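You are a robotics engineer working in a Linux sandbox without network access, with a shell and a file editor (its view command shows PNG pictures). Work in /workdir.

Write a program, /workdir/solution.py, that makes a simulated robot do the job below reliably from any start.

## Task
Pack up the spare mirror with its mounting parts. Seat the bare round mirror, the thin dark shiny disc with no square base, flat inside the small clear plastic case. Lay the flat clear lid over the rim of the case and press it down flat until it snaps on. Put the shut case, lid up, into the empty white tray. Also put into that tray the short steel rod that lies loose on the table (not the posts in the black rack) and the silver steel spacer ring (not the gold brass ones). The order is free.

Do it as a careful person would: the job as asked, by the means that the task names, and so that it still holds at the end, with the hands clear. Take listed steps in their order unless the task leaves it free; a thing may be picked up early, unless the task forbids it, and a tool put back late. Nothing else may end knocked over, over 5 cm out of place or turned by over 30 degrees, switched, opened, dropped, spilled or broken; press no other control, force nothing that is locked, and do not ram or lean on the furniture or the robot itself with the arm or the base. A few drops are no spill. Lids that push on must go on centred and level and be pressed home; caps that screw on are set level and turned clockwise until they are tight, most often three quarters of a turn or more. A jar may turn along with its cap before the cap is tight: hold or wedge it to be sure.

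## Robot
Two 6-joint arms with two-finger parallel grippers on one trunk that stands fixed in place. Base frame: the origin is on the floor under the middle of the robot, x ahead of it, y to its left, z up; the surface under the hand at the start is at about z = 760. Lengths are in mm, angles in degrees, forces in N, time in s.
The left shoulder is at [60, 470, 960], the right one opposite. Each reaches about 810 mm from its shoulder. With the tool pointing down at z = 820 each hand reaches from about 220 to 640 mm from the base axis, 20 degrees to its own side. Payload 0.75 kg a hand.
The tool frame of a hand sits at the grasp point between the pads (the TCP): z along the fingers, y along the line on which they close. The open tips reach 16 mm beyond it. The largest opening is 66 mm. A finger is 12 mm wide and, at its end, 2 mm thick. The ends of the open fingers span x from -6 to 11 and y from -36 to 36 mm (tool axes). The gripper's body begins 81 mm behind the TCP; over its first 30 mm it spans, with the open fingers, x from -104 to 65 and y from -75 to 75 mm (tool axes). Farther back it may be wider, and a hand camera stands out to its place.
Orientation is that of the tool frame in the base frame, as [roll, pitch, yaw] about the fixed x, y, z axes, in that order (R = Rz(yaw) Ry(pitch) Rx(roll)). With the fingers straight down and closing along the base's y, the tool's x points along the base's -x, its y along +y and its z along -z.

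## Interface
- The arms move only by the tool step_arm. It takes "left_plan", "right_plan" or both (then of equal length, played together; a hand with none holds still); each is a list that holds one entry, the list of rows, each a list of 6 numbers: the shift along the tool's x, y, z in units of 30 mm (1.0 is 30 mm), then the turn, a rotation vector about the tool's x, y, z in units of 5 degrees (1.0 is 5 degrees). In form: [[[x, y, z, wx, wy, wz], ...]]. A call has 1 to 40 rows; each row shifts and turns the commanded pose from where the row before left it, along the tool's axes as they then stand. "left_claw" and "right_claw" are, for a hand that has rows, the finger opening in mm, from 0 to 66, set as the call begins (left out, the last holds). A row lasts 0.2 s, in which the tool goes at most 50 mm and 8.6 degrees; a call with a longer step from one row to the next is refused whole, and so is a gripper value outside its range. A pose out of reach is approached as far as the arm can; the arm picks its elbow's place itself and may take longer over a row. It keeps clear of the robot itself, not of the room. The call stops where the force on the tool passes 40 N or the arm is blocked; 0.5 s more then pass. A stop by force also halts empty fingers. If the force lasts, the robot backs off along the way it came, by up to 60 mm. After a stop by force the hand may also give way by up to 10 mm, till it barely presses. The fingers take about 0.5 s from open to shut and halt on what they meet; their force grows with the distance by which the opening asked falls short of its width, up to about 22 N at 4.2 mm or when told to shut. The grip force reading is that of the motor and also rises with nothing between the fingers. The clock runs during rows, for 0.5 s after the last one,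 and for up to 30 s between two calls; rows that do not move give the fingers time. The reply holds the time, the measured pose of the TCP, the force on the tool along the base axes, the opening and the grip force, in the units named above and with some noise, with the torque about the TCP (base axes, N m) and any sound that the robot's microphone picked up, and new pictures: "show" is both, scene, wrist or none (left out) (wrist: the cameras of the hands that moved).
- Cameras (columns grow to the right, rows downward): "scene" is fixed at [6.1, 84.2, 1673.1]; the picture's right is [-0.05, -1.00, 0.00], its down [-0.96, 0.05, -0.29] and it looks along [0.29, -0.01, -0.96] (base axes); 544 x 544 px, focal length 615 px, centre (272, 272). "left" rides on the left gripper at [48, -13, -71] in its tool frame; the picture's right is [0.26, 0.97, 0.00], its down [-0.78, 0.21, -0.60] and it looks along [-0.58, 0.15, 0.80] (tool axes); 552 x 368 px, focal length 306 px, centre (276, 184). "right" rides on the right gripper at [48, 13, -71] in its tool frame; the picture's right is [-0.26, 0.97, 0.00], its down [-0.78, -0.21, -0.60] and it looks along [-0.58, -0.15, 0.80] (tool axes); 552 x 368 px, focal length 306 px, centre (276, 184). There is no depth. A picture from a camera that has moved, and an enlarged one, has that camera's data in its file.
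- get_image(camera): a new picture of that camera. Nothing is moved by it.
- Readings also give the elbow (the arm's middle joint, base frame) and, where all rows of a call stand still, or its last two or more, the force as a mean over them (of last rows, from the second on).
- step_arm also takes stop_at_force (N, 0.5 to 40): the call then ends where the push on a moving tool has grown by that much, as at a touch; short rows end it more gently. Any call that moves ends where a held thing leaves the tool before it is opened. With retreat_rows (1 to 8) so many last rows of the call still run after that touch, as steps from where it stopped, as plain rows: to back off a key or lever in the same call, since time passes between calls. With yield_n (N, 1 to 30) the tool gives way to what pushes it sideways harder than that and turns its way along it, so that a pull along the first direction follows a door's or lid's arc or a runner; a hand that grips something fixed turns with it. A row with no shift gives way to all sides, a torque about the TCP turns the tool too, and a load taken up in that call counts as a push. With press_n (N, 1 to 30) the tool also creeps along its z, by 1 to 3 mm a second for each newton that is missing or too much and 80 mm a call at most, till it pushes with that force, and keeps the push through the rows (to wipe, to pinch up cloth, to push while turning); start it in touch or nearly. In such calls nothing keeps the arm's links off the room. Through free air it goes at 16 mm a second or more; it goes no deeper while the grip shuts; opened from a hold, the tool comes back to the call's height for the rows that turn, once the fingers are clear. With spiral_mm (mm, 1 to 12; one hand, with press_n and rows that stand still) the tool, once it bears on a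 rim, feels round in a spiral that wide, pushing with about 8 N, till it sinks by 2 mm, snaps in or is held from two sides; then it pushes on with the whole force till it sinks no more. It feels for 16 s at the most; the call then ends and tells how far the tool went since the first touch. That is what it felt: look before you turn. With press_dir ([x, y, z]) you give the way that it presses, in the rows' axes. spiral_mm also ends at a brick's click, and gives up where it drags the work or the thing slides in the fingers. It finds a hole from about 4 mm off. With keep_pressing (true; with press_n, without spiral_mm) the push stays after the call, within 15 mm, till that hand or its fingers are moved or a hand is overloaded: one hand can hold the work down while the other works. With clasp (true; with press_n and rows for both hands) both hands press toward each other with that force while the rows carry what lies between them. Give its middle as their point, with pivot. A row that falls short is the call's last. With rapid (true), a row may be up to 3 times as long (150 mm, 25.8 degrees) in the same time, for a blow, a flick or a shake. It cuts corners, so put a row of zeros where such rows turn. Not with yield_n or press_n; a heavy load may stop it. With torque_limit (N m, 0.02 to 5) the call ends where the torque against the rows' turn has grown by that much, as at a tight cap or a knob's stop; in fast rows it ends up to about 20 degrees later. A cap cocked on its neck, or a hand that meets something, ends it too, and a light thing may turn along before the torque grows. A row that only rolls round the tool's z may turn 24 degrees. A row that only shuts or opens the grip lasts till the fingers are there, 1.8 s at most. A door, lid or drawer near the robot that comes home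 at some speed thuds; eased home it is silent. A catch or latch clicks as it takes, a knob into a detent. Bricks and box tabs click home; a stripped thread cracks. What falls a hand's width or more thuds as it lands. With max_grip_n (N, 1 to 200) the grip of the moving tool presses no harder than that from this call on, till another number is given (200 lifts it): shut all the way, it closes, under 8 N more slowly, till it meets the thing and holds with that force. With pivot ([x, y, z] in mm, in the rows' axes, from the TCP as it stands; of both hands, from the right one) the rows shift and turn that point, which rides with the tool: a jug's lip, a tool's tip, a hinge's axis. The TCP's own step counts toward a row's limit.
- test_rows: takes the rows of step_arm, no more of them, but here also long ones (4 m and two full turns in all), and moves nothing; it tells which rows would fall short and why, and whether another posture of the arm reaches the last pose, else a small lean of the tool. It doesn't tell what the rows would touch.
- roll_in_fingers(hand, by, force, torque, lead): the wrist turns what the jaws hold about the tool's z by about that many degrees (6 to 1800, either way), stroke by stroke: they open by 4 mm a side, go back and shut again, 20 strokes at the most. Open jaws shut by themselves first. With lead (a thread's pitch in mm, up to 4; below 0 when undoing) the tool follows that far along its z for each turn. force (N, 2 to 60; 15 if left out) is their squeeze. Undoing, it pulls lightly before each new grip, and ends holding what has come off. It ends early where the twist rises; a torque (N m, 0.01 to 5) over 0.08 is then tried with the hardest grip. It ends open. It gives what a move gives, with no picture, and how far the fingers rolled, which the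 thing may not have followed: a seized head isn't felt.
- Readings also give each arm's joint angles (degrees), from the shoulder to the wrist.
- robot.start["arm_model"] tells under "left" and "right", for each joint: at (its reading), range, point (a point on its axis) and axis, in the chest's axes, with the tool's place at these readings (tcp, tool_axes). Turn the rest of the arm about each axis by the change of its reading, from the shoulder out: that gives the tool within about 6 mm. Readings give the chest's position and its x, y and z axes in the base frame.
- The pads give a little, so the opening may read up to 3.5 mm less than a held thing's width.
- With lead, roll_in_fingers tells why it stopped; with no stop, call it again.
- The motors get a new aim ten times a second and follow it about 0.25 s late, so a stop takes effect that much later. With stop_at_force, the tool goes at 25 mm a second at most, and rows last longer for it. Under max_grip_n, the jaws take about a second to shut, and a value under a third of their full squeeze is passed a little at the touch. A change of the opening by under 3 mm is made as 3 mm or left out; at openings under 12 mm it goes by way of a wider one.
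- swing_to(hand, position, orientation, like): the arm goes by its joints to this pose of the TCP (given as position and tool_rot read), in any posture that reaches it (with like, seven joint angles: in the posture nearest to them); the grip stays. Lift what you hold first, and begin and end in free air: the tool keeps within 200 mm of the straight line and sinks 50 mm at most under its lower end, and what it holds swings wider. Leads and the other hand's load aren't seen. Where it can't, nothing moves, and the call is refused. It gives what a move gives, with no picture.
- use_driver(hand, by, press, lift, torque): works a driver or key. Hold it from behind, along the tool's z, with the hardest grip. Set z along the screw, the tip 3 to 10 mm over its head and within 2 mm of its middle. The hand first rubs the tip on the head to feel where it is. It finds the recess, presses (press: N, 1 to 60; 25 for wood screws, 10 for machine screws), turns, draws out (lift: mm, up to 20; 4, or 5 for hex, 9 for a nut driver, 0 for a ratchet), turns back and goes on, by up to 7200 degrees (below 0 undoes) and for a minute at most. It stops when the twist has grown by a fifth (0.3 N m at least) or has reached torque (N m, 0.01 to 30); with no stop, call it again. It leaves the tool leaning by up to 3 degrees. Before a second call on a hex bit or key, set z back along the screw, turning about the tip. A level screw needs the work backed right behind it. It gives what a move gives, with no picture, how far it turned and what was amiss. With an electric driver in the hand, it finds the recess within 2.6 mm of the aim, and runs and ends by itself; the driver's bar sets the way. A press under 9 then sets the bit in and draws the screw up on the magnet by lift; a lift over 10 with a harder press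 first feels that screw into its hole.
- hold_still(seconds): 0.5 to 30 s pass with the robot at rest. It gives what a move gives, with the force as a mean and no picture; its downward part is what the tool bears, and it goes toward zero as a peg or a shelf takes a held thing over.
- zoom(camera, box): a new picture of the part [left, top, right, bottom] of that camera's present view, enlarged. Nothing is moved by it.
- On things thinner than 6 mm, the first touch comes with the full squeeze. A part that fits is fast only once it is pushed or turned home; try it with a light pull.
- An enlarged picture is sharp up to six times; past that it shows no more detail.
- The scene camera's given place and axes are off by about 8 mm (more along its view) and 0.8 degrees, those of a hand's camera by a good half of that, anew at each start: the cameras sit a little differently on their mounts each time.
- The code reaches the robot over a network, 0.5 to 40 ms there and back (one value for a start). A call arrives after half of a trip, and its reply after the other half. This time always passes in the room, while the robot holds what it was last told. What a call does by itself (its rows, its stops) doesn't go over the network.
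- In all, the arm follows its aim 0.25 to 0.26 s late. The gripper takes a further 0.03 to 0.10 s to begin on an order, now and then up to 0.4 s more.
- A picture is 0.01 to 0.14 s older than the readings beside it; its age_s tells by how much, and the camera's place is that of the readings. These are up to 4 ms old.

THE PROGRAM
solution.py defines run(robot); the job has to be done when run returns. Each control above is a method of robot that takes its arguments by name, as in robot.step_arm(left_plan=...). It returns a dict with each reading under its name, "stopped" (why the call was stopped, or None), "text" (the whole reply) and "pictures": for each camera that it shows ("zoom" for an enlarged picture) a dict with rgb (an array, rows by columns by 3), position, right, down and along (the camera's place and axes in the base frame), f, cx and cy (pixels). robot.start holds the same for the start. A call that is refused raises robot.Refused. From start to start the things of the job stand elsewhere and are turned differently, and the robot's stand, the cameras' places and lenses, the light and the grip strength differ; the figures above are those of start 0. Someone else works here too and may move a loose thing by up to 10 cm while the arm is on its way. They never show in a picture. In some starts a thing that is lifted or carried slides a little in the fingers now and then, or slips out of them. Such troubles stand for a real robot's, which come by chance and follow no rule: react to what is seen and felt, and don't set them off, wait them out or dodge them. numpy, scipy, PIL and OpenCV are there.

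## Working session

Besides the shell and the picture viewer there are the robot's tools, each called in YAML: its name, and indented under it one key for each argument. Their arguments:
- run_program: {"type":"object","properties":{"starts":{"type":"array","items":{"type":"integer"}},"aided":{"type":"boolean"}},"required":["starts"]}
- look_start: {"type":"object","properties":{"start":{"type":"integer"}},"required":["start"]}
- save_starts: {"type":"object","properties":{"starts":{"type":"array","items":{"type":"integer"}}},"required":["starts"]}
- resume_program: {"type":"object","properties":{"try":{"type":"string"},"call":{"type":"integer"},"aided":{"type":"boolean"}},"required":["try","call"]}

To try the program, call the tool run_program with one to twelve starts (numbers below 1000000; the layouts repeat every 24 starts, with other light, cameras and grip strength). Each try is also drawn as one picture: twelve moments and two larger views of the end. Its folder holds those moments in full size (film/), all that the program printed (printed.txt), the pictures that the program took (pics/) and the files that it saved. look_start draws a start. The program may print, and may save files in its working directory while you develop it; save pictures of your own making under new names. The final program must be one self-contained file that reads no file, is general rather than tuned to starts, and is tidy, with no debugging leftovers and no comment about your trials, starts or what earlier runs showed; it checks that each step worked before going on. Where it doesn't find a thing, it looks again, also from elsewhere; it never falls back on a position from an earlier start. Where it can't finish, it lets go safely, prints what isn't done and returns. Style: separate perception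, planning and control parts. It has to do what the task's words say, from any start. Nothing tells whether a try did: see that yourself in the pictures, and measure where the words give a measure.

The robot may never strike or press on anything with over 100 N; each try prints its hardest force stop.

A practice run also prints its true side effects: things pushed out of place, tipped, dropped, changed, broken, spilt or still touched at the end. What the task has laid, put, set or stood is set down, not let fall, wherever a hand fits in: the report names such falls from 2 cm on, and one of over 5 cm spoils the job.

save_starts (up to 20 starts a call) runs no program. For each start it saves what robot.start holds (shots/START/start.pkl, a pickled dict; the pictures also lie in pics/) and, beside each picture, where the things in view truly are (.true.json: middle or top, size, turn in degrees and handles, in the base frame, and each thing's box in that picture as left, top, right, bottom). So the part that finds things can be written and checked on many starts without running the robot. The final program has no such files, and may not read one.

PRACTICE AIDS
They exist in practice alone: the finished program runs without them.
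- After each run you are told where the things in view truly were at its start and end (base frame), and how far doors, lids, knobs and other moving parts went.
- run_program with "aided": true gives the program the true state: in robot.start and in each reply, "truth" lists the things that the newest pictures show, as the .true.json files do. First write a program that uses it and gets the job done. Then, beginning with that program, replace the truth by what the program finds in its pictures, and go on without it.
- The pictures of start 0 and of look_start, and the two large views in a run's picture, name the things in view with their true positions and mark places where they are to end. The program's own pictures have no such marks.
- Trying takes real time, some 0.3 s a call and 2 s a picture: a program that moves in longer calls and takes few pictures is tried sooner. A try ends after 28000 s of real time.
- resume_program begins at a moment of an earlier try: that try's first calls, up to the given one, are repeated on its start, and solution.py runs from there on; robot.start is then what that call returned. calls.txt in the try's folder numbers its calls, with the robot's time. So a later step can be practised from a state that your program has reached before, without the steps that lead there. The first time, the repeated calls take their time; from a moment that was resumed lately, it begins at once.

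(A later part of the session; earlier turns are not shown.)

View /workdir/v/m0.png

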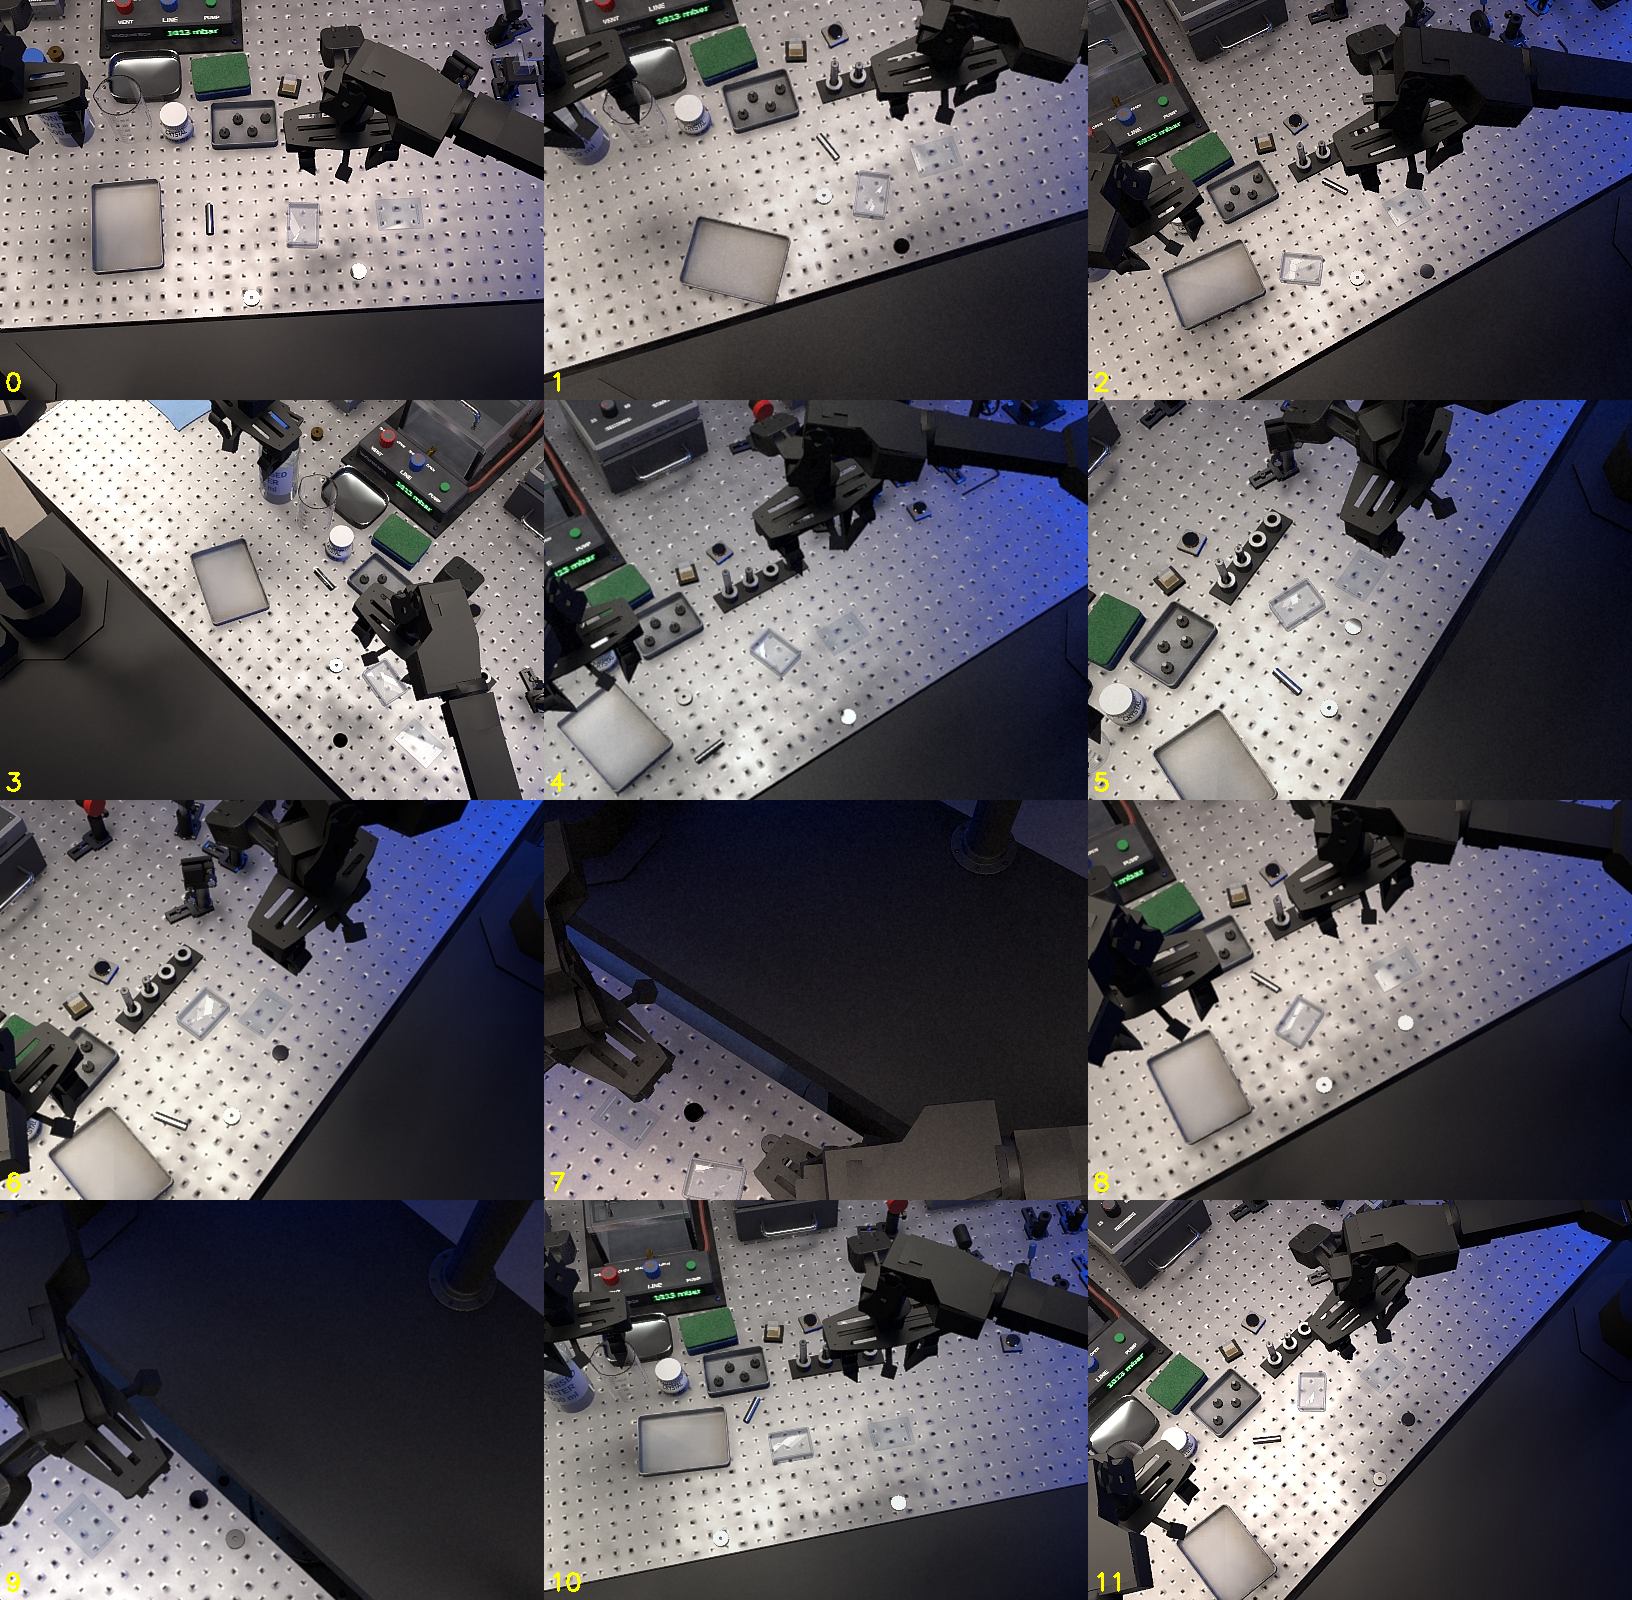

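View /workdir/v/m1.png

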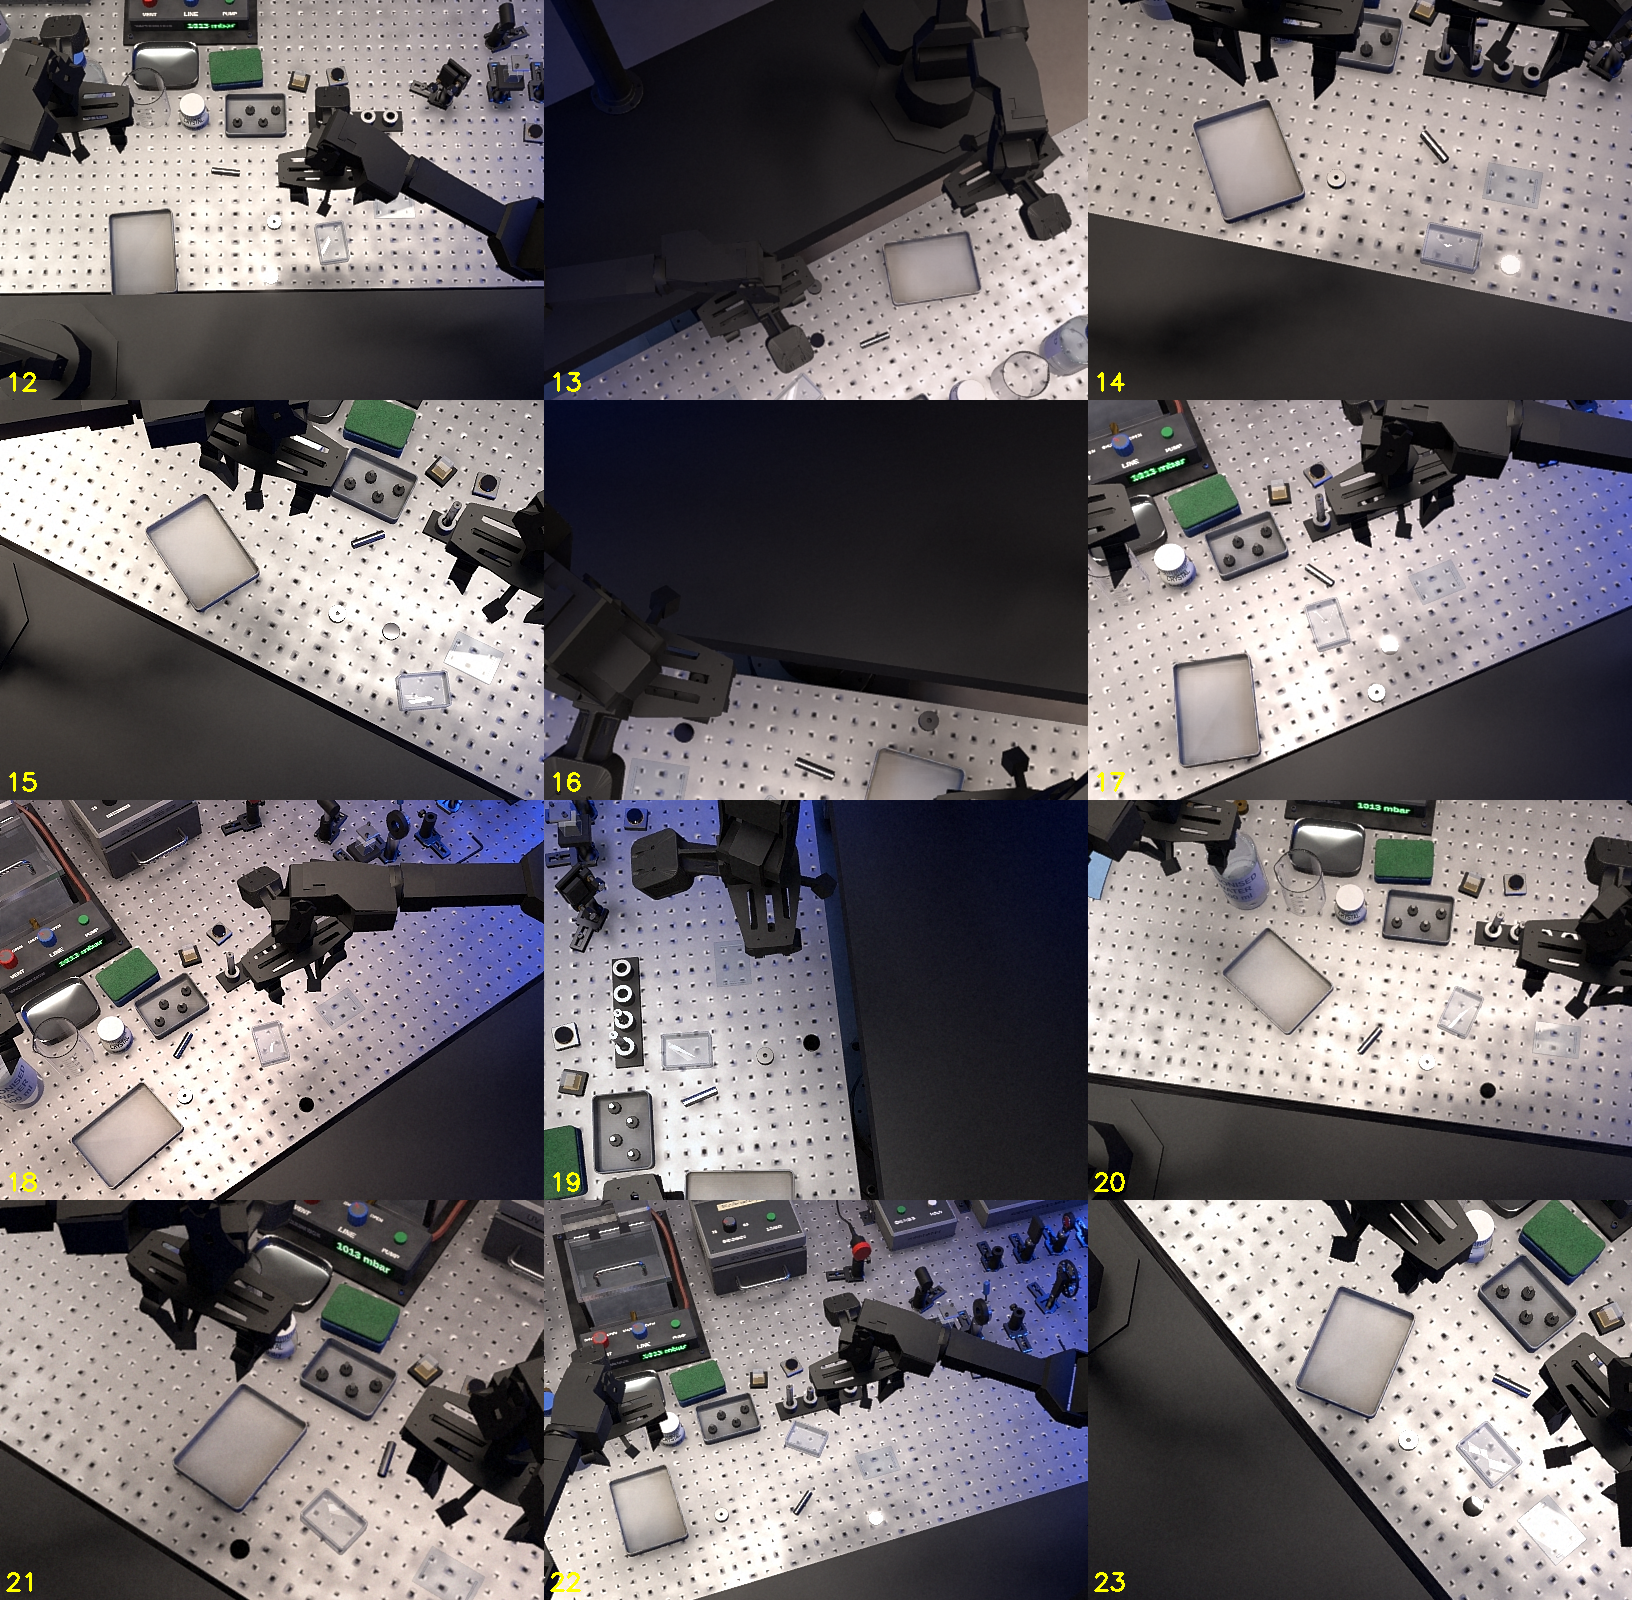

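```bash
cd /workdir; cat > solution.py <<'E'
import numpy as np, pickle
from scipy.spatial.transform import Rotation as Rot
LOG=[]
def Rof(r,h): return Rot.from_euler('xyz',r[h+'_tool_rot'],degrees=True).as_matrix()
def down(yaw): return Rot.from_euler('xyz',[180,0,180+yaw],degrees=True).as_matrix()
def proj(p,X):
    d=np.array(X)-p['position']; z=d@p['along']
    return np.array([p['cx']+p['f']*(d@p['right'])/z,p['cy']+p['f']*(d@p['down'])/z])
class Arm:
    def __init__(s,robot,h):
        s.r=robot;s.h=h;s.p=np.array(robot.start[h+'_position']);s.R=Rof(robot.start,h)
    def go(s,p,R,step=30,**kw):
        p=np.array(p,float)
        rv=Rot.from_matrix(s.R.T@R).as_rotvec()
        n=int(max(1,np.ceil(np.linalg.norm(p-s.p)/step),np.ceil(np.degrees(np.linalg.norm(rv))/7)))
        rows=[];Rc=s.R
        for i in range(n):
            rows.append([*(Rc.T@(p-s.p)/n/30),*(np.degrees(rv)/n/5)])
            Rc=Rc@Rot.from_rotvec(rv/n).as_matrix()
        rows=[[float(x) for x in r] for r in rows]+[[0]*6]*2
        r=s.r.step_arm(**{s.h+'_plan':[rows]},**kw)
        s.p=p;s.R=R
        print('go',s.h,p,'->',r[s.h+'_position'],r[s.h+'_tool_rot'],r[s.h+'_force'],r['stopped'])
        LOG.append(r)
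        return r
def run(robot):
    T={e['name']:e for e in robot.start['truth'] if 'centre' in e} if isinstance(robot.start['truth'],list) else None
    print(robot.start['truth'] if T is None else T.keys())
    L=Arm(robot,'left');R=Arm(robot,'right')
    r=L.go([330,480,1020],down(0))
    print(r['text']); print(r.keys())
    R.go([330,-400,1000],down(0))
    r=robot.get_image(camera='scene');LOG.append(r)
    print(r['text']); print(r.keys())
    sc=r['pictures']['scene']
    for n in ['round mirror','clear optics case','optics case lid','steel post','steel spacer','drying tray']:
        u=proj(sc,T[n]['centre']);h=45 if n!='drying tray' else 90
        z=robot.zoom(camera='scene',box=[int(u[0]-h),int(u[1]-h),int(u[0]+h),int(u[1]+h)]);LOG.append(z)
    print(z['text'],{k:v for k,v in z['pictures']['zoom'].items() if k!='rgb'},z['pictures']['zoom']['rgb'].shape)
    for n,yaw in [('optics case lid',90),('round mirror',60),('clear optics case',-5)]:
        c=T[n]['centre']
        for zz in [870,815]:
            R.go([c[0],c[1],zz],down(yaw),show='wrist')
    z=robot.zoom(camera='right',box=[138,0,414,184]);LOG.append(z)
    print(z['text'],{k:v for k,v in z['pictures']['zoom'].items() if k!='rgb'},z['pictures']['zoom']['rgb'].shape)
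    R.go([300,-100,850],down(30),show='both',right_claw=30)
    R.go([300,-100,850],down(30),show='both',right_claw=0)
    print(robot.test_rows(right_plan=[[[0,15,0,0,0,0]]]))
    pickle.dump(LOG,open('log.pkl','wb'))
E
```

```text
(no output)
```

run_program:
  starts: [0]
  aided: true

```text
start 0: the program ran to its end; ended at 22 s after 19 calls; force stops 0; side effects: none; picture: runs/003_start0/film.png
truly, at the start (base frame, mm): round mirror middle [259.0, -66.0, 763.0], turned -166.0 degrees; edge case top [337.0, 15.0, 764.0], turned -5.0 degrees; clear optics case middle [337.0, 15.0, 771.0], turned -5.0 degrees; drying tray top [353.0, 292.0, 761.0], turned -178.0 degrees; steel post middle [357.0, 162.0, 766.0], turned 91.0 degrees; drying tray middle [353.0, 292.0, 769.0], turned -178.0 degrees; steel spacer middle [225.0, 101.0, 765.0], turned -66.0 degrees; lid middle [535.0, 385.0, 943.0], turned -90.0 degrees; long optical post middle [510.0, -20.0, 803.0], turned -90.0 degrees; optics case lid middle [350.0, -140.0, 763.0], turned -90.0 degrees; short optical post middle [510.0, -60.0, 791.0], turned -90.0 degrees; deionised water bottle middle [535.0, 385.0, 854.0], turned -90.0 degrees; post rack middle [510.0, -80.0, 773.0], turned -90.0 degrees; lab beaker middle [535.0, 290.0, 807.0], turned -90.0 degrees; thumbscrew middle [508.0, 87.0, 775.0], turned -90.0 degrees; lid middle [520.0, 210.0, 810.0], turned -90.0 degrees
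truly, at the end (base frame, mm): round mirror middle [259.0, -66.0, 763.0], turned -166.0 degrees; edge case top [337.0, 15.0, 764.0], turned -5.0 degrees; clear optics case middle [337.0, 15.0, 771.0], turned -5.0 degrees; drying tray top [353.0, 292.0, 761.0], turned -178.0 degrees; steel post middle [357.0, 162.0, 766.0], turned 91.0 degrees; drying tray middle [353.0, 292.0, 769.0], turned -178.0 degrees; steel spacer middle [225.0, 101.0, 765.0], turned -66.0 degrees; optics case lid middle [350.0, -140.0, 763.0], turned -90.0 degrees; short optical post middle [510.0, -60.0, 791.0], turned -90.0 degrees; post rack middle [510.0, -80.0, 773.0], turned -90.0 degrees; long optical post middle [510.0, -20.0, 803.0], turned -90.0 degrees; lid middle [535.0, 385.0, 943.0], turned -90.0 degrees; upper mirror knob middle [517.0, -232.0, 862.0], turned to 0.0 degrees (shut 0.0, open 120.0); lower mirror knob middle [541.0, -208.0, 828.0], turned to 0.0 degrees (shut 0.0, open 120.0); deionised water bottle middle [535.0, 385.0, 854.0], turned -90.0 degrees; thumbscrew middle [508.0, 87.0, 775.0], turned -90.0 degrees
truly, parts that move: upper mirror knob turns from 0 (shut) to 120 (open) degrees: 0 at the start, 0 to 0 on the way, 0 at the end; lower mirror knob turns from 0 (shut) to 120 (open) degrees: 0 at the start, 0 to 0 on the way, 0 at the end
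ow 1: joint 2 at its end (1 is at the shoulder); short by 201.0 mm and 0.0 degrees; no clear posture reaches the last pose from here)', 'truth': [{'name': 'round mirror', 'centre': [259.0, -66.0, 763.0], 'size': [25.0, 25.0, 6.0], 'yaw': -166.0, 'tilt': 0, 'foot_top_z': [760.0, 766.0]}, {'name': 'edge case', 'top': [337.0, 15.0, 764.0], 'size': [64.0, 44.0], 'yaw': -5.0}, {'name': 'clear optics case', 'centre': [337.0, 15.0, 771.0], 'size': [70.0, 50.0, 22.0], 'yaw': -5.0, 'tilt': 0, 'foot_top_z': [760.0, 782.0]}, {'name': 'drying tray', 'top': [353.0, 292.0, 761.0], 'size': [138.0, 98.0], 'yaw': -178.0}, {'name': 'steel post', 'centre': [357.0, 162.0, 766.0], 'size': [13.0, 50.0, 13.0], 'yaw': 91.0, 'tilt': 0, 'foot_top_z': [760.0, 773.0]}, {'name': 'drying tray', 'centre': [353.0, 292.0, 769.0], 'size': [150.0, 110.0, 18.0], 'yaw': -178.0, 'tilt': 0, 'foot_top_z': [760.0, 778.0]}, {'name': 'steel spacer', 'centre': [225.0, 101.0, 765.0], 'size': [25.0, 25.0, 11.0], 'yaw': -66.0, 'tilt': 0, 'foot_top_z': [760.0, 771.0]}, {'name': 'optics case lid', 'centre': [350.0, -140.0, 763.0], 'size': [72.0, 52.0, 7.0], 'yaw': -90.0, 'tilt': 0, 'foot_top_z': [760.0, 767.0]}, {'name': 'short optical post', 'centre': [510.0, -60.0, 791.0], 'size': [13.0, 13.0, 50.0], 'yaw': -90.0, 'tilt': 0, 'foot_top_z': [766.0, 816.0]}, {'name': 'post rack', 'centre': [510.0, -80.0, 773.0], 'size': [170.0, 40.0, 26.0], 'yaw': -90.0, 'tilt': 0, 'foot_top_z': [760.0, 786.0]}, {'name': 'long optical post', 'centre': [510.0, -20.0, 803.0], 'size': [13.0, 13.0, 75.0], 'yaw': -90.0, 'tilt': 0, 'foot_top_z': [766.0, 841.0]}, {'name': 'lid', 'centre': [535.0, 385.0, 943.0], 'size': [36.0, 36.0, 16.0], 'yaw': -90.0, 'tilt': 0, 'foot_top_z': [935.0, 951.0]}, {'name': 'upper mirror knob', 'centre': [517.0, -232.0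, 862.0], 'handles': [[517.0, -232.0, 862.0]], 'moves': 'turns', 'axis': [0.71, -0.71, 0.0], 'pivot': [517.0, -232.0, 862.0], 'now': 0.0, 'shut_open': [0.0, 120.0]}, {'name': 'lower mirror knob', 'centre': [541.0, -208.0, 828.0], 'handles': [[541.0, -208.0, 828.0]], 'moves': 'turns', 'axis': [0.71, -0.71, 0.0], 'pivot': [541.0, -208.0, 828.0], 'now': 0.0, 'shut_open': [0.0, 120.0]}, {'name': 'deionised water bottle', 'centre': [535.0, 385.0, 854.0], 'size': [74.0, 74.0, 188.0], 'yaw': -90.0, 'tilt': 0, 'foot_top_z': [760.0, 948.0]}, {'name': 'thumbscrew', 'centre': [508.0, 87.0, 775.0], 'size': [18.0, 18.0, 22.0], 'yaw': -90.0, 'tilt': 0, 'foot_top_z': [764.0, 786.0]}], 'pictures': {}}
```

```bash
cd /workdir; ls -R runs/003_start0 | head -70; cut -c1-600 runs/003_start0/printed.txt; cat runs/003_start0/calls.txt | cut -c1-200
```

```text
runs/003_start0:
calls.txt
film
film.png
log.pkl
pics
printed.txt
solution.py

runs/003_start0/film:
00_0s.png
01_6s.png
02_6s.png
03_6s.png
04_11s.png
05_11s.png
06_17s.png
07_17s.png
08_20s.png
09_22s.png
10_22s.png
11_22s.png

runs/003_start0/pics:
000_left.json
000_left.png
000_right.json
000_right.png
000_scene.json
000_scene.png
004_scene.json
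004_scene.png
005_zoom.json
005_zoom.png
006_zoom.json
006_zoom.png
007_zoom.json
007_zoom.png
008_zoom.json
008_zoom.png
009_zoom.json
009_zoom.png
010_zoom.json
010_zoom.png
011_right.json
011_right.png
012_right.json
012_right.png
014_right.json
014_right.png
015_right.json
015_right.png
016_right.json
016_right.png
018_right.json
018_right.png
019_zoom.json
019_zoom.png
020_right.json
020_right.png
020_scene.json
020_scene.png
021_right.json
021_right.png
021_scene.json
021_scene.png
dict_keys(['round mirror', 'clear optics case', 'steel post', 'drying tray', 'steel spacer', 'lid', 'long optical post', 'optics case lid', 'short optical post', 'deionised water bottle', 'post rack', 'lab beaker', 'thumbscrew'])
go left [ 330.  480. 1020.] -> [334.3, 478.6, 1018.4] [-179.7, -0.3, -180.0] [13.6, -0.7, 2.8] None
t: 2.1
left_position: [334.3, 478.6, 1018.4]
left_tool_rot: [-179.7, -0.3, -180.0]
left_force: [13.6, -0.7, 2.8]
left_mean force: [13.87, -0.4, 3.28]
left_moment: [0.13, -0.4, 0.01]
left_width: 66.1
left_finger_force: 0.0
left_joint angles: [-2.0, -15.1, 0.0, 114.1, 0.2, 81.3, -2.0]
left_elbow: [39.0, 468.9, 1265.1]
right_position: [352.0, -33.4, 960.6]
right_tool_rot: [-179.4, -0.4, -180.0]
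right_force: [2.9, 3.7, 1.6]
right_mean force: [3.06, 4.23, 1.27]
right_moment: [-0.08, 0.11, 0.01]
right_width: 66.1
right_finger_force: 0.1
right_joint angles: [56.2, 36.9, 0.0, 53.8, 0.0, 90.0, 56.2]
right_elbow: [187.1, -281.0, 1164.1]
left joints allow a turn about the tool's z of: [170.0, -170.0]
chest position: [-0.0, -0.1, 960.0]
chest axes: [[1.0, 0.0, 0.0], [0.0, 1.0, 0.0], [0.0, 0.0, 1.0]]
dict_keys(['stopped', 'text', 't', 'left_position', 'left_tool_rot', 'left_force', 'left_mean force', 'left_moment', 'left_width', 'left_finger_force', 'left_joint angles', 'left_elbow', 'right_position', 'right_tool_rot', 'right_force', 'right_mean force', 'right_moment', 'right_width', 'right_finger_force', 'right_joint angles', 'right_elbow', "left joints allow a turn about the tool's z of", 'chest position', 'chest axes', 'truth', 'pictures'])
go right [ 330. -400. 1000.] -> [331.4, -398.2, 996.3] [179.4, -0.6, 179.9] [13.4, 4.3, 0.0] None
taken
dict_keys(['stopped', 'text', 'taken', 'truth', 'pictures'])
3.02 times; it has an f, cx and cy of its own {'position': array([   6.1,   84.2, 1673.1]), 'right': array([-0.0514, -0.9987,  0.    ]), 'down': array([-0.957 ,  0.0493, -0.2859]), 'along': array([ 0.2855, -0.0147, -0.9583]), 'f': 1857.8, 'cx': 707.2, 'cy': 395.9, 'age_s': 0.041} (544, 544, 3)
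go right [ 350. -140.  870.] -> [348.6, -142.3, 875.2] [179.9, 0.5, -90.4] [-9.7, -11.3, 2.1] None
go right [ 350. -140.  815.] -> [351.4, -138.5, 823.9] [-179.6, 1.0, -90.3] [2.5, 1.6, 6.0] None
go right [259. -66. 870.] -> [258.7, -71.0, 859.3] [-179.7, -1.6, -120.2] [0.3, -1.3, -9.2] None
go right [259. -66. 815.] -> [262.0, -63.8, 824.8] [-179.8, 0.9, -120.1] [2.0, 2.1, 5.3] None
go right [337.  15. 870.] -> [335.8, 15.0, 877.0] [179.7, 0.2, 175.2] [-14.3, -23.6, -1.8] None
go right [337.  15. 815.] -> [338.2, 17.9, 825.3] [179.4, 0.3, 175.1] [2.0, 3.8, 5.1] None
2.00 times; it has an f, cx and cy of its own {'position': array([290.6,  34. , 895.5]), 'right': array([0.3382, 0.941 , 0.0117]), 'down': array([ 0.7503, -0.2772,  0.6002]), 'along': array([ 0.568 , -0.1941, -0.7997]), 'f': 611.5, 'cx': 276.0, 'cy': 368.0, 'age_s': 0.022} (368, 552, 3)
go right [ 300. -100.  850.] -> [299.6, -99.9, 841.2] [-179.5, -1.0, -150.2] [8.8, 15.7, -3.8] None
go right [ 300. -100.  850.] -> [300.2, -100.4, 841.7] [-179.4, -0.9, -150.1] [7.4, 12.7, -6.0] None
{'stopped': None, 'text': 'right hand would fall short: row 1 (row 1: joint 2 at its end (1 is at the shoulder); short by 201.0 mm and 0.0 degrees; no clear posture reaches the last pose from here)', 'right hand would fall short': 'row 1 (row 1: joint 2 at its end (1 is at the shoulder); short by 201.0 mm and 0.0 degrees; no clear posture reaches the last pose from here)', 'truth': [{'name': 'round mirror', 'centre': [259.0, -66.0, 763.0], 'size': [25.0, 25.0, 6.0], 'yaw': -166.0, 'tilt': 0, 'foot_top_z': [760.0, 766.0]}, {'name': 'edge case', 'top': [337.0, 15.0, 764.0], 'size': [64.0, 44.0],
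1 2.1 s step_arm
2 5.7 s step_arm
3 5.7 s get_image
4 5.7 s zoom
5 5.8 s zoom
6 5.8 s zoom
7 5.8 s zoom
8 5.8 s zoom
9 5.9 s zoom
10 9.4 s step_arm
11 10.8 s step_arm
12 12.7 s step_arm
13 14.0 s step_arm
14 17.0 s step_arm
15 18.3 s step_arm
16 18.3 s zoom
17 20.5 s step_arm
18 21.8 s step_arm
19 21.9 s test_rows
```

View /workdir/runs/003_start0/film.png

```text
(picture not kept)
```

```bash
cd /workdir; cat > tools/mont.py <<'E'
import sys,cv2,numpy as np
def mont(ims,cols,out,scale=1):
    h=max(i.shape[0] for i in ims);w=max(i.shape[1] for i in ims)
    P=[]
    for i in ims:
        if i.ndim==2: i=np.dstack([i]*3)
        c=np.zeros((h,w,3),np.uint8);c[:i.shape[0],:i.shape[1]]=np.clip(i,0,255);P.append(c)
    while len(P)%cols:P.append(np.zeros((h,w,3),np.uint8))
    M=np.vstack([np.hstack(P[r:r+cols]) for r in range(0,len(P),cols)])
    if scale!=1: M=cv2.resize(M,None,fx=scale,fy=scale,interpolation=cv2.INTER_AREA if scale<1 else cv2.INTER_CUBIC)
    cv2.imwrite(out,M)
if __name__=='__main__':
    mont([cv2.imread(f) for f in sys.argv[4:]],int(sys.argv[2]),sys.argv[1],float(sys.argv[3]))
E
P=runs/003_start0/pics; python3 tools/mont.py v/a.png 3 1 $P/00[5-9]_zoom.png $P/010_zoom.png; python3 tools/mont.py v/b.png 3 1 $P/01*_right.png $P/019_zoom.png $P/02*_right.png
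```

```text
(no output)
```

View /workdir/v/a.png

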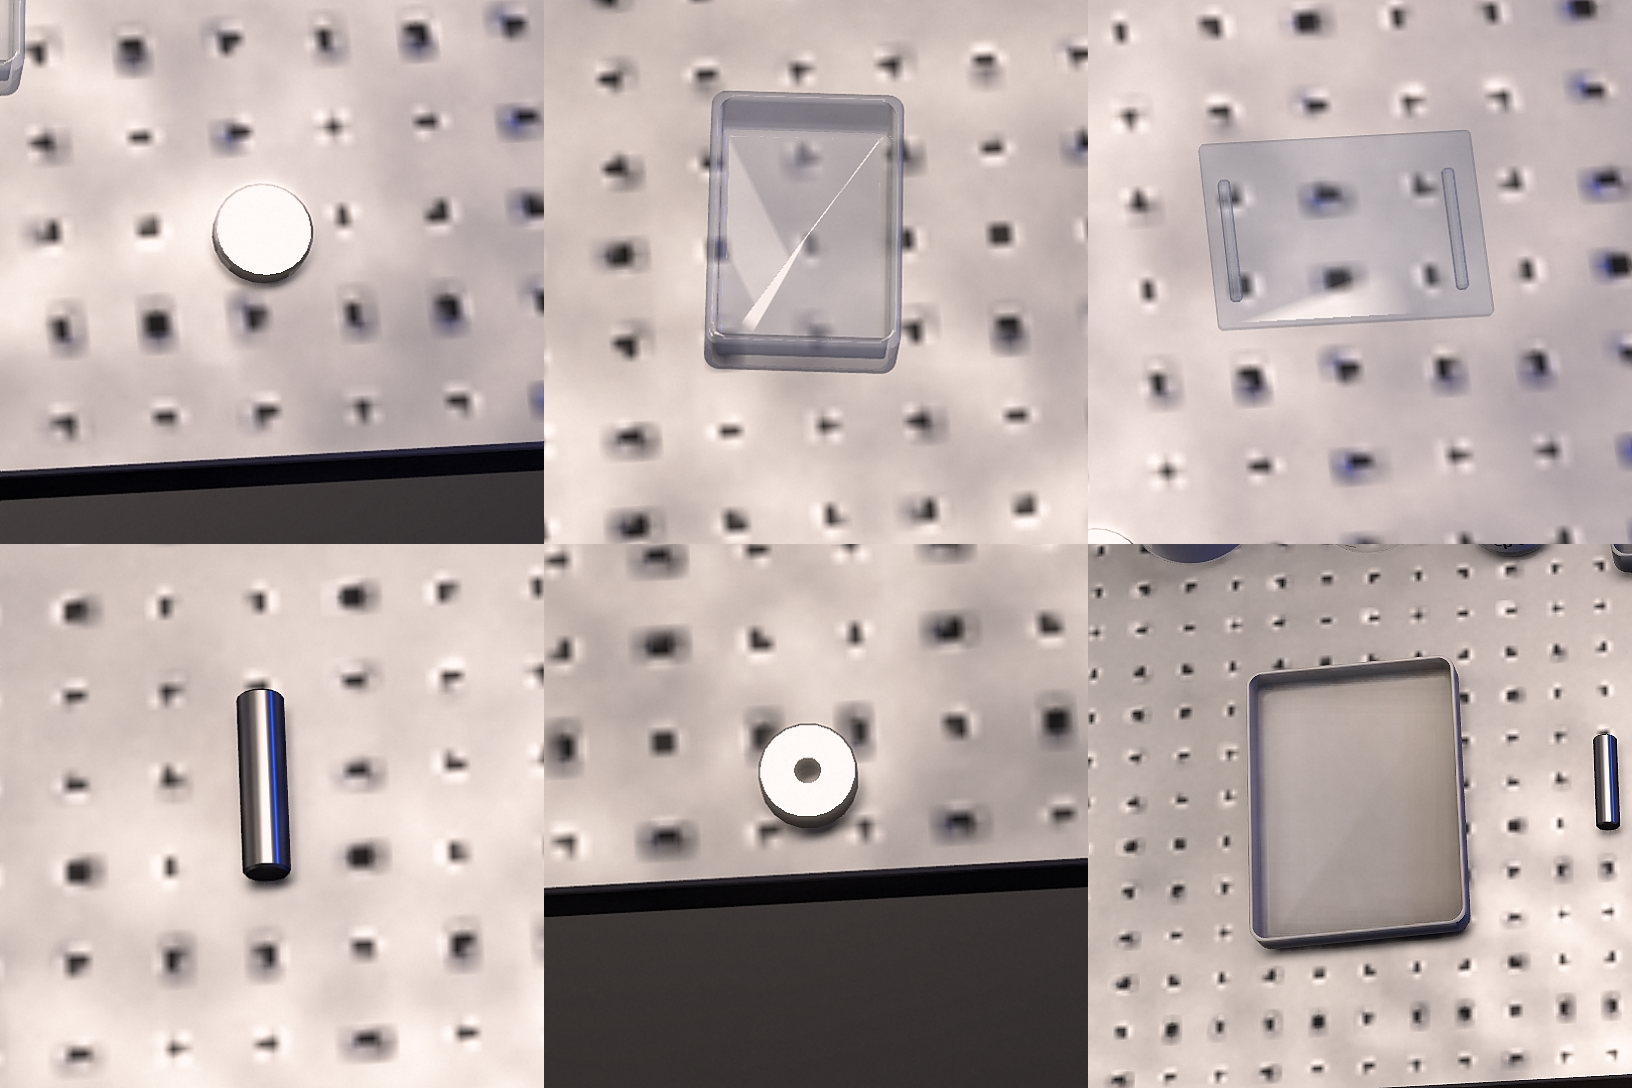

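View /workdir/v/b.png

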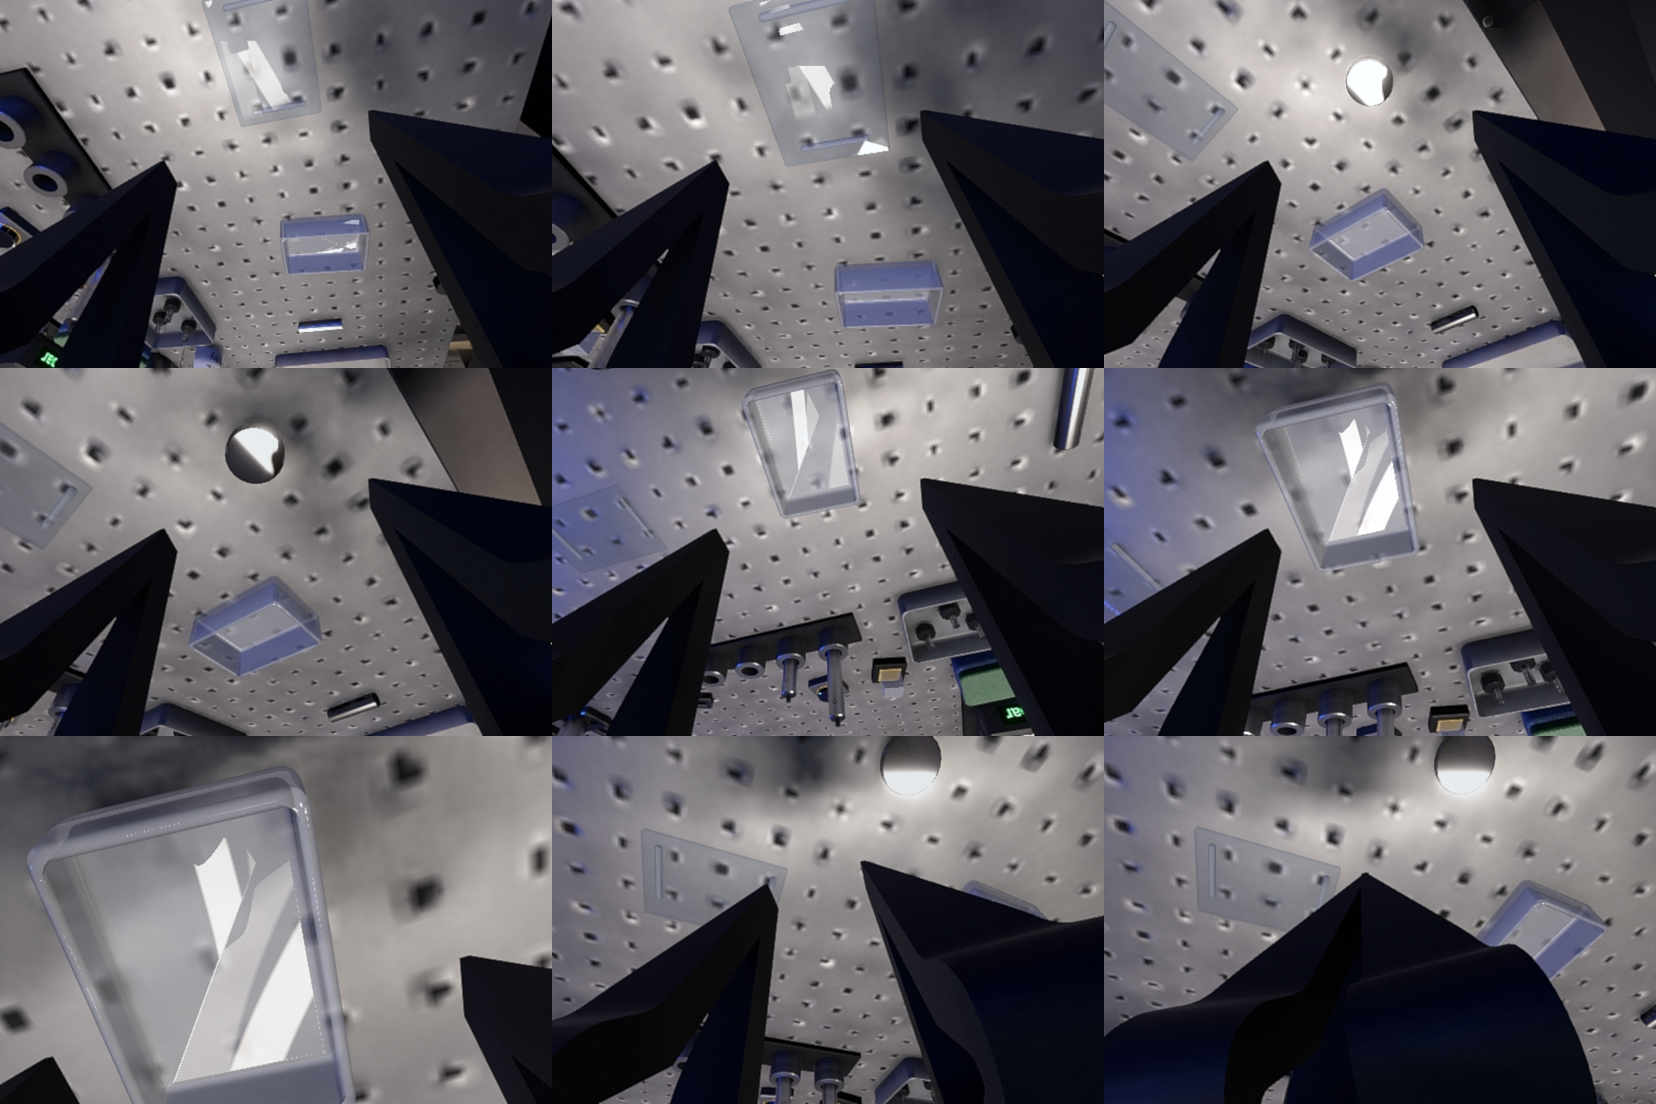

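```bash
cd /workdir; mkdir -p exp; cat > exp/kin.py <<'E'
import numpy as np, pickle, time
from scipy.spatial.transform import Rotation as Rot
def rot(v): return Rot.from_rotvec(v).as_matrix()
def rotvec(R): return Rot.from_matrix(R).as_rotvec()
def pose(R,p):
    T=np.eye(4);T[:3,:3]=R;T[:3,3]=p;return T
def read_pose(r,h): return pose(Rot.from_euler('xyz',r[h+'_tool_rot'],degrees=True).as_matrix(),r[h+'_position'])
def down(yaw): return Rot.from_euler('xyz',[180,0,180+yaw],degrees=True).as_matrix()
J=[0,1,3,4,5,6]
class Chain:
    def __init__(s,start,h):
        m=start['arm_model'][h]
        A=np.array(start['chest axes']).T; o=np.array(start['chest position'])
        s.at=np.radians(m['at'])[J]; s.lim=np.radians(m['range'])[J]
        s.pt=np.array(m['point'])[J]@A.T+o
        ax=np.array(m['axis'])[J]@A.T; s.ax=ax/np.linalg.norm(ax,axis=1)[:,None]
        s.T0=pose(Rot.from_matrix(A@np.array(m['tool_axes']).T).as_matrix(),A@m['tcp']+o)
    def fk(s,q,jac=False):
        T=np.eye(4);ax=[];pt=[]
        for a,p,d in zip(s.ax,s.pt,q-s.at):
            ax.append(T[:3,:3]@a);pt.append(T[:3,:3]@p+T[:3,3])
            R=rot(a*d);T=T@pose(R,p-R@p)
        T=T@s.T0
        if not jac: return T
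        ax=np.array(ax);pt=np.array(pt)
        return T,np.hstack([np.cross(ax,T[:3,3]-pt),ax]).T
    def ik(s,T,q):
        q=np.array(q,float)
        for i in range(60):
            F,Jc=s.fk(q,True)
            e=np.r_[T[:3,3]-F[:3,3],rotvec(T[:3,:3]@F[:3,:3].T)]
            d=np.linalg.lstsq(Jc,e,rcond=None)[0]
            m=np.abs(d).max()
            q+=d*min(1,0.25/max(m,1e-12))
            if m<1e-7:break
        return q
class Arm:
    def __init__(s,robot,h,log):
        s.r=robot;s.h=h;s.T=read_pose(robot.start,h);s.c=Chain(robot.start,h);s.log=log;s.q=s.c.at.copy()
    def rows(s,Ts):
        out=[]
        for T in Ts:
            D=np.linalg.inv(s.T)@T
            out.append([float(x) for x in np.r_[D[:3,3]/30,np.degrees(rotvec(D[:3,:3]))/5]]);s.T=T
        return out
    def send(s,Ts,tag='',**kw):
        r=s.r.step_arm(**{s.h+'_plan':[s.rows(Ts)]},**kw)
        s.log.append(dict(h=s.h,cmd=s.T.copy(),r=r,tag=tag,kw=kw))
        return r
    def go(s,p,R,step=30,hold=0,**kw):
        p=np.array(p,float);p0=s.T[:3,3];R0=s.T[:3,:3]
        rv=rotvec(R0.T@R)
        n=int(max(1,np.ceil(np.linalg.norm(p-p0)/step),np.ceil(np.degrees(np.linalg.norm(rv))/7)))
        Ts=[pose(R0@rot(rv*k/n),p0+(p-p0)*k/n) for k in range(1,n+1)]
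        r=s.send(Ts+[Ts[-1]]*hold,**kw)
        s.q=s.c.ik(s.T,np.radians(r[s.h+'_joint angles'])[J])
        return r
E
cat > /tmp/t.py <<'E'
exec(open('exp/kin.py').read())
np.set_printoptions(precision=2,suppress=True,linewidth=200)
st=pickle.load(open('shots/0/start.pkl','rb'))
L=pickle.load(open('runs/003_start0/log.pkl','rb'))
c=Chain(st,'right')
for r in [st]+L:
    if 'right_position' in r:
        q=np.radians(r['right_joint angles'])[J];T=read_pose(r,'right');F=c.fk(q)
        print(F[:3,3]-T[:3,3],np.degrees(rotvec(F[:3,:3]@T[:3,:3].T)),np.degrees(c.ik(T,q)-q),np.degrees(q))
E
python3 /tmp/t.py
cat exp/kin.py > solution.py; cat >> solution.py <<'E'
def run(robot):
    LOG=[]
    R=Arm(robot,'right',LOG)
    t=time.time()
    R.go([300,-100,840],down(20),tag='go')
    q0=R.q.copy()
    seq=list(np.arange(0.25,2.01,0.25))+list(np.arange(1.75,-2.01,-0.25))+list(np.arange(-1.75,2.01,0.25))
    for a in seq:
        R.send([R.c.fk(q0+np.radians(a)*np.array([1,1,-1,1,1,1]))],tag='saw')
    for i in range(4):
        R.send([R.T]*5,tag='wait')
    for a in [-1,1,-2,2,0]:
        R.send([R.c.fk(q0+np.radians(a)*np.array([1,1,-1,0.5,0.5,0.5]))],tag='jump')
        R.send([R.T],tag='wait')
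        R.send([R.T]*5,tag='wait')
    print(time.time()-t)
    pickle.dump((robot.start,LOG),open('log.pkl','wb'))
E
```

```text
[ 0.15 -0.17  0.29] [ 0.03  0.   -0.06] [ 0.03  0.04 -0.02 -0.02  0.   -0.03] [56.2 36.9 53.5  0.  90.4 56.2]
[ 0.33 -0.3   0.12] [ 0.02 -0.05 -0.06] [ 0.03  0.06 -0.08  0.04  0.07 -0.03] [56.2 36.9 53.8  0.  90.  56.2]
[-0.25 -0.08 -0.39] [ 0.03  0.04 -0.04] [ 0.03  0.01 -0.09 -0.04  0.05 -0.  ] [ 14.3 -13.  116.5   0.8  77.   14.2]
[-0.27 -0.13 -0.08] [ 0.   -0.03  0.05] [-0.03  0.05 -0.1   0.02  0.07  0.02] [ 48.5  22.5  95.2   0.4  62.  -41.4]
[ 0.02 -0.6  -0.2 ] [ 0.01 -0.01  0.01] [ 0.05  0.05 -0.14  0.01  0.1   0.06] [ 48.5  27.9  97.5   0.4  53.6 -41.5]
[ 0.2  -0.68 -0.59] [-0.07 -0.05 -0.03] [ 0.03  0.01 -0.14  0.09  0.09 -0.04] [63.6 26.6 91.9 -0.3 63.2  3.9]
[-0.09  0.11  0.13] [ 0.06 -0.02  0.01] [-0.01  0.04 -0.03 -0.01  0.06  0.  ] [63.7 29.8 93.8 -0.3 55.5  3.9]
[ 0.02  0.09 -0.08] [ 0.06 -0.02 -0.06] [ 0.    0.03 -0.07 -0.01  0.1  -0.06] [60.4 47.  51.5  0.  81.1 65.2]
[0.35 0.01 0.67] [ 0.12 -0.09 -0.06] [ 0.02  0.13 -0.13  0.02  0.14 -0.05] [60.3 50.6 54.6  0.  74.  65.2]
[-0.25  0.15  0.1 ] [ 0.07  0.01 -0.02] [-0.01  0.04 -0.05 -0.06  0.06 -0.  ] [57.1 27.2 94.7  0.1 59.2 27.2]
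[-0.09  0.16 -0.4 ] [-0.03 -0.06  0.04] [-0.05 -0.05 -0.01  0.08  0.07 -0.06] [57.1 27.2 94.7 -0.2 59.2 27.2]
```

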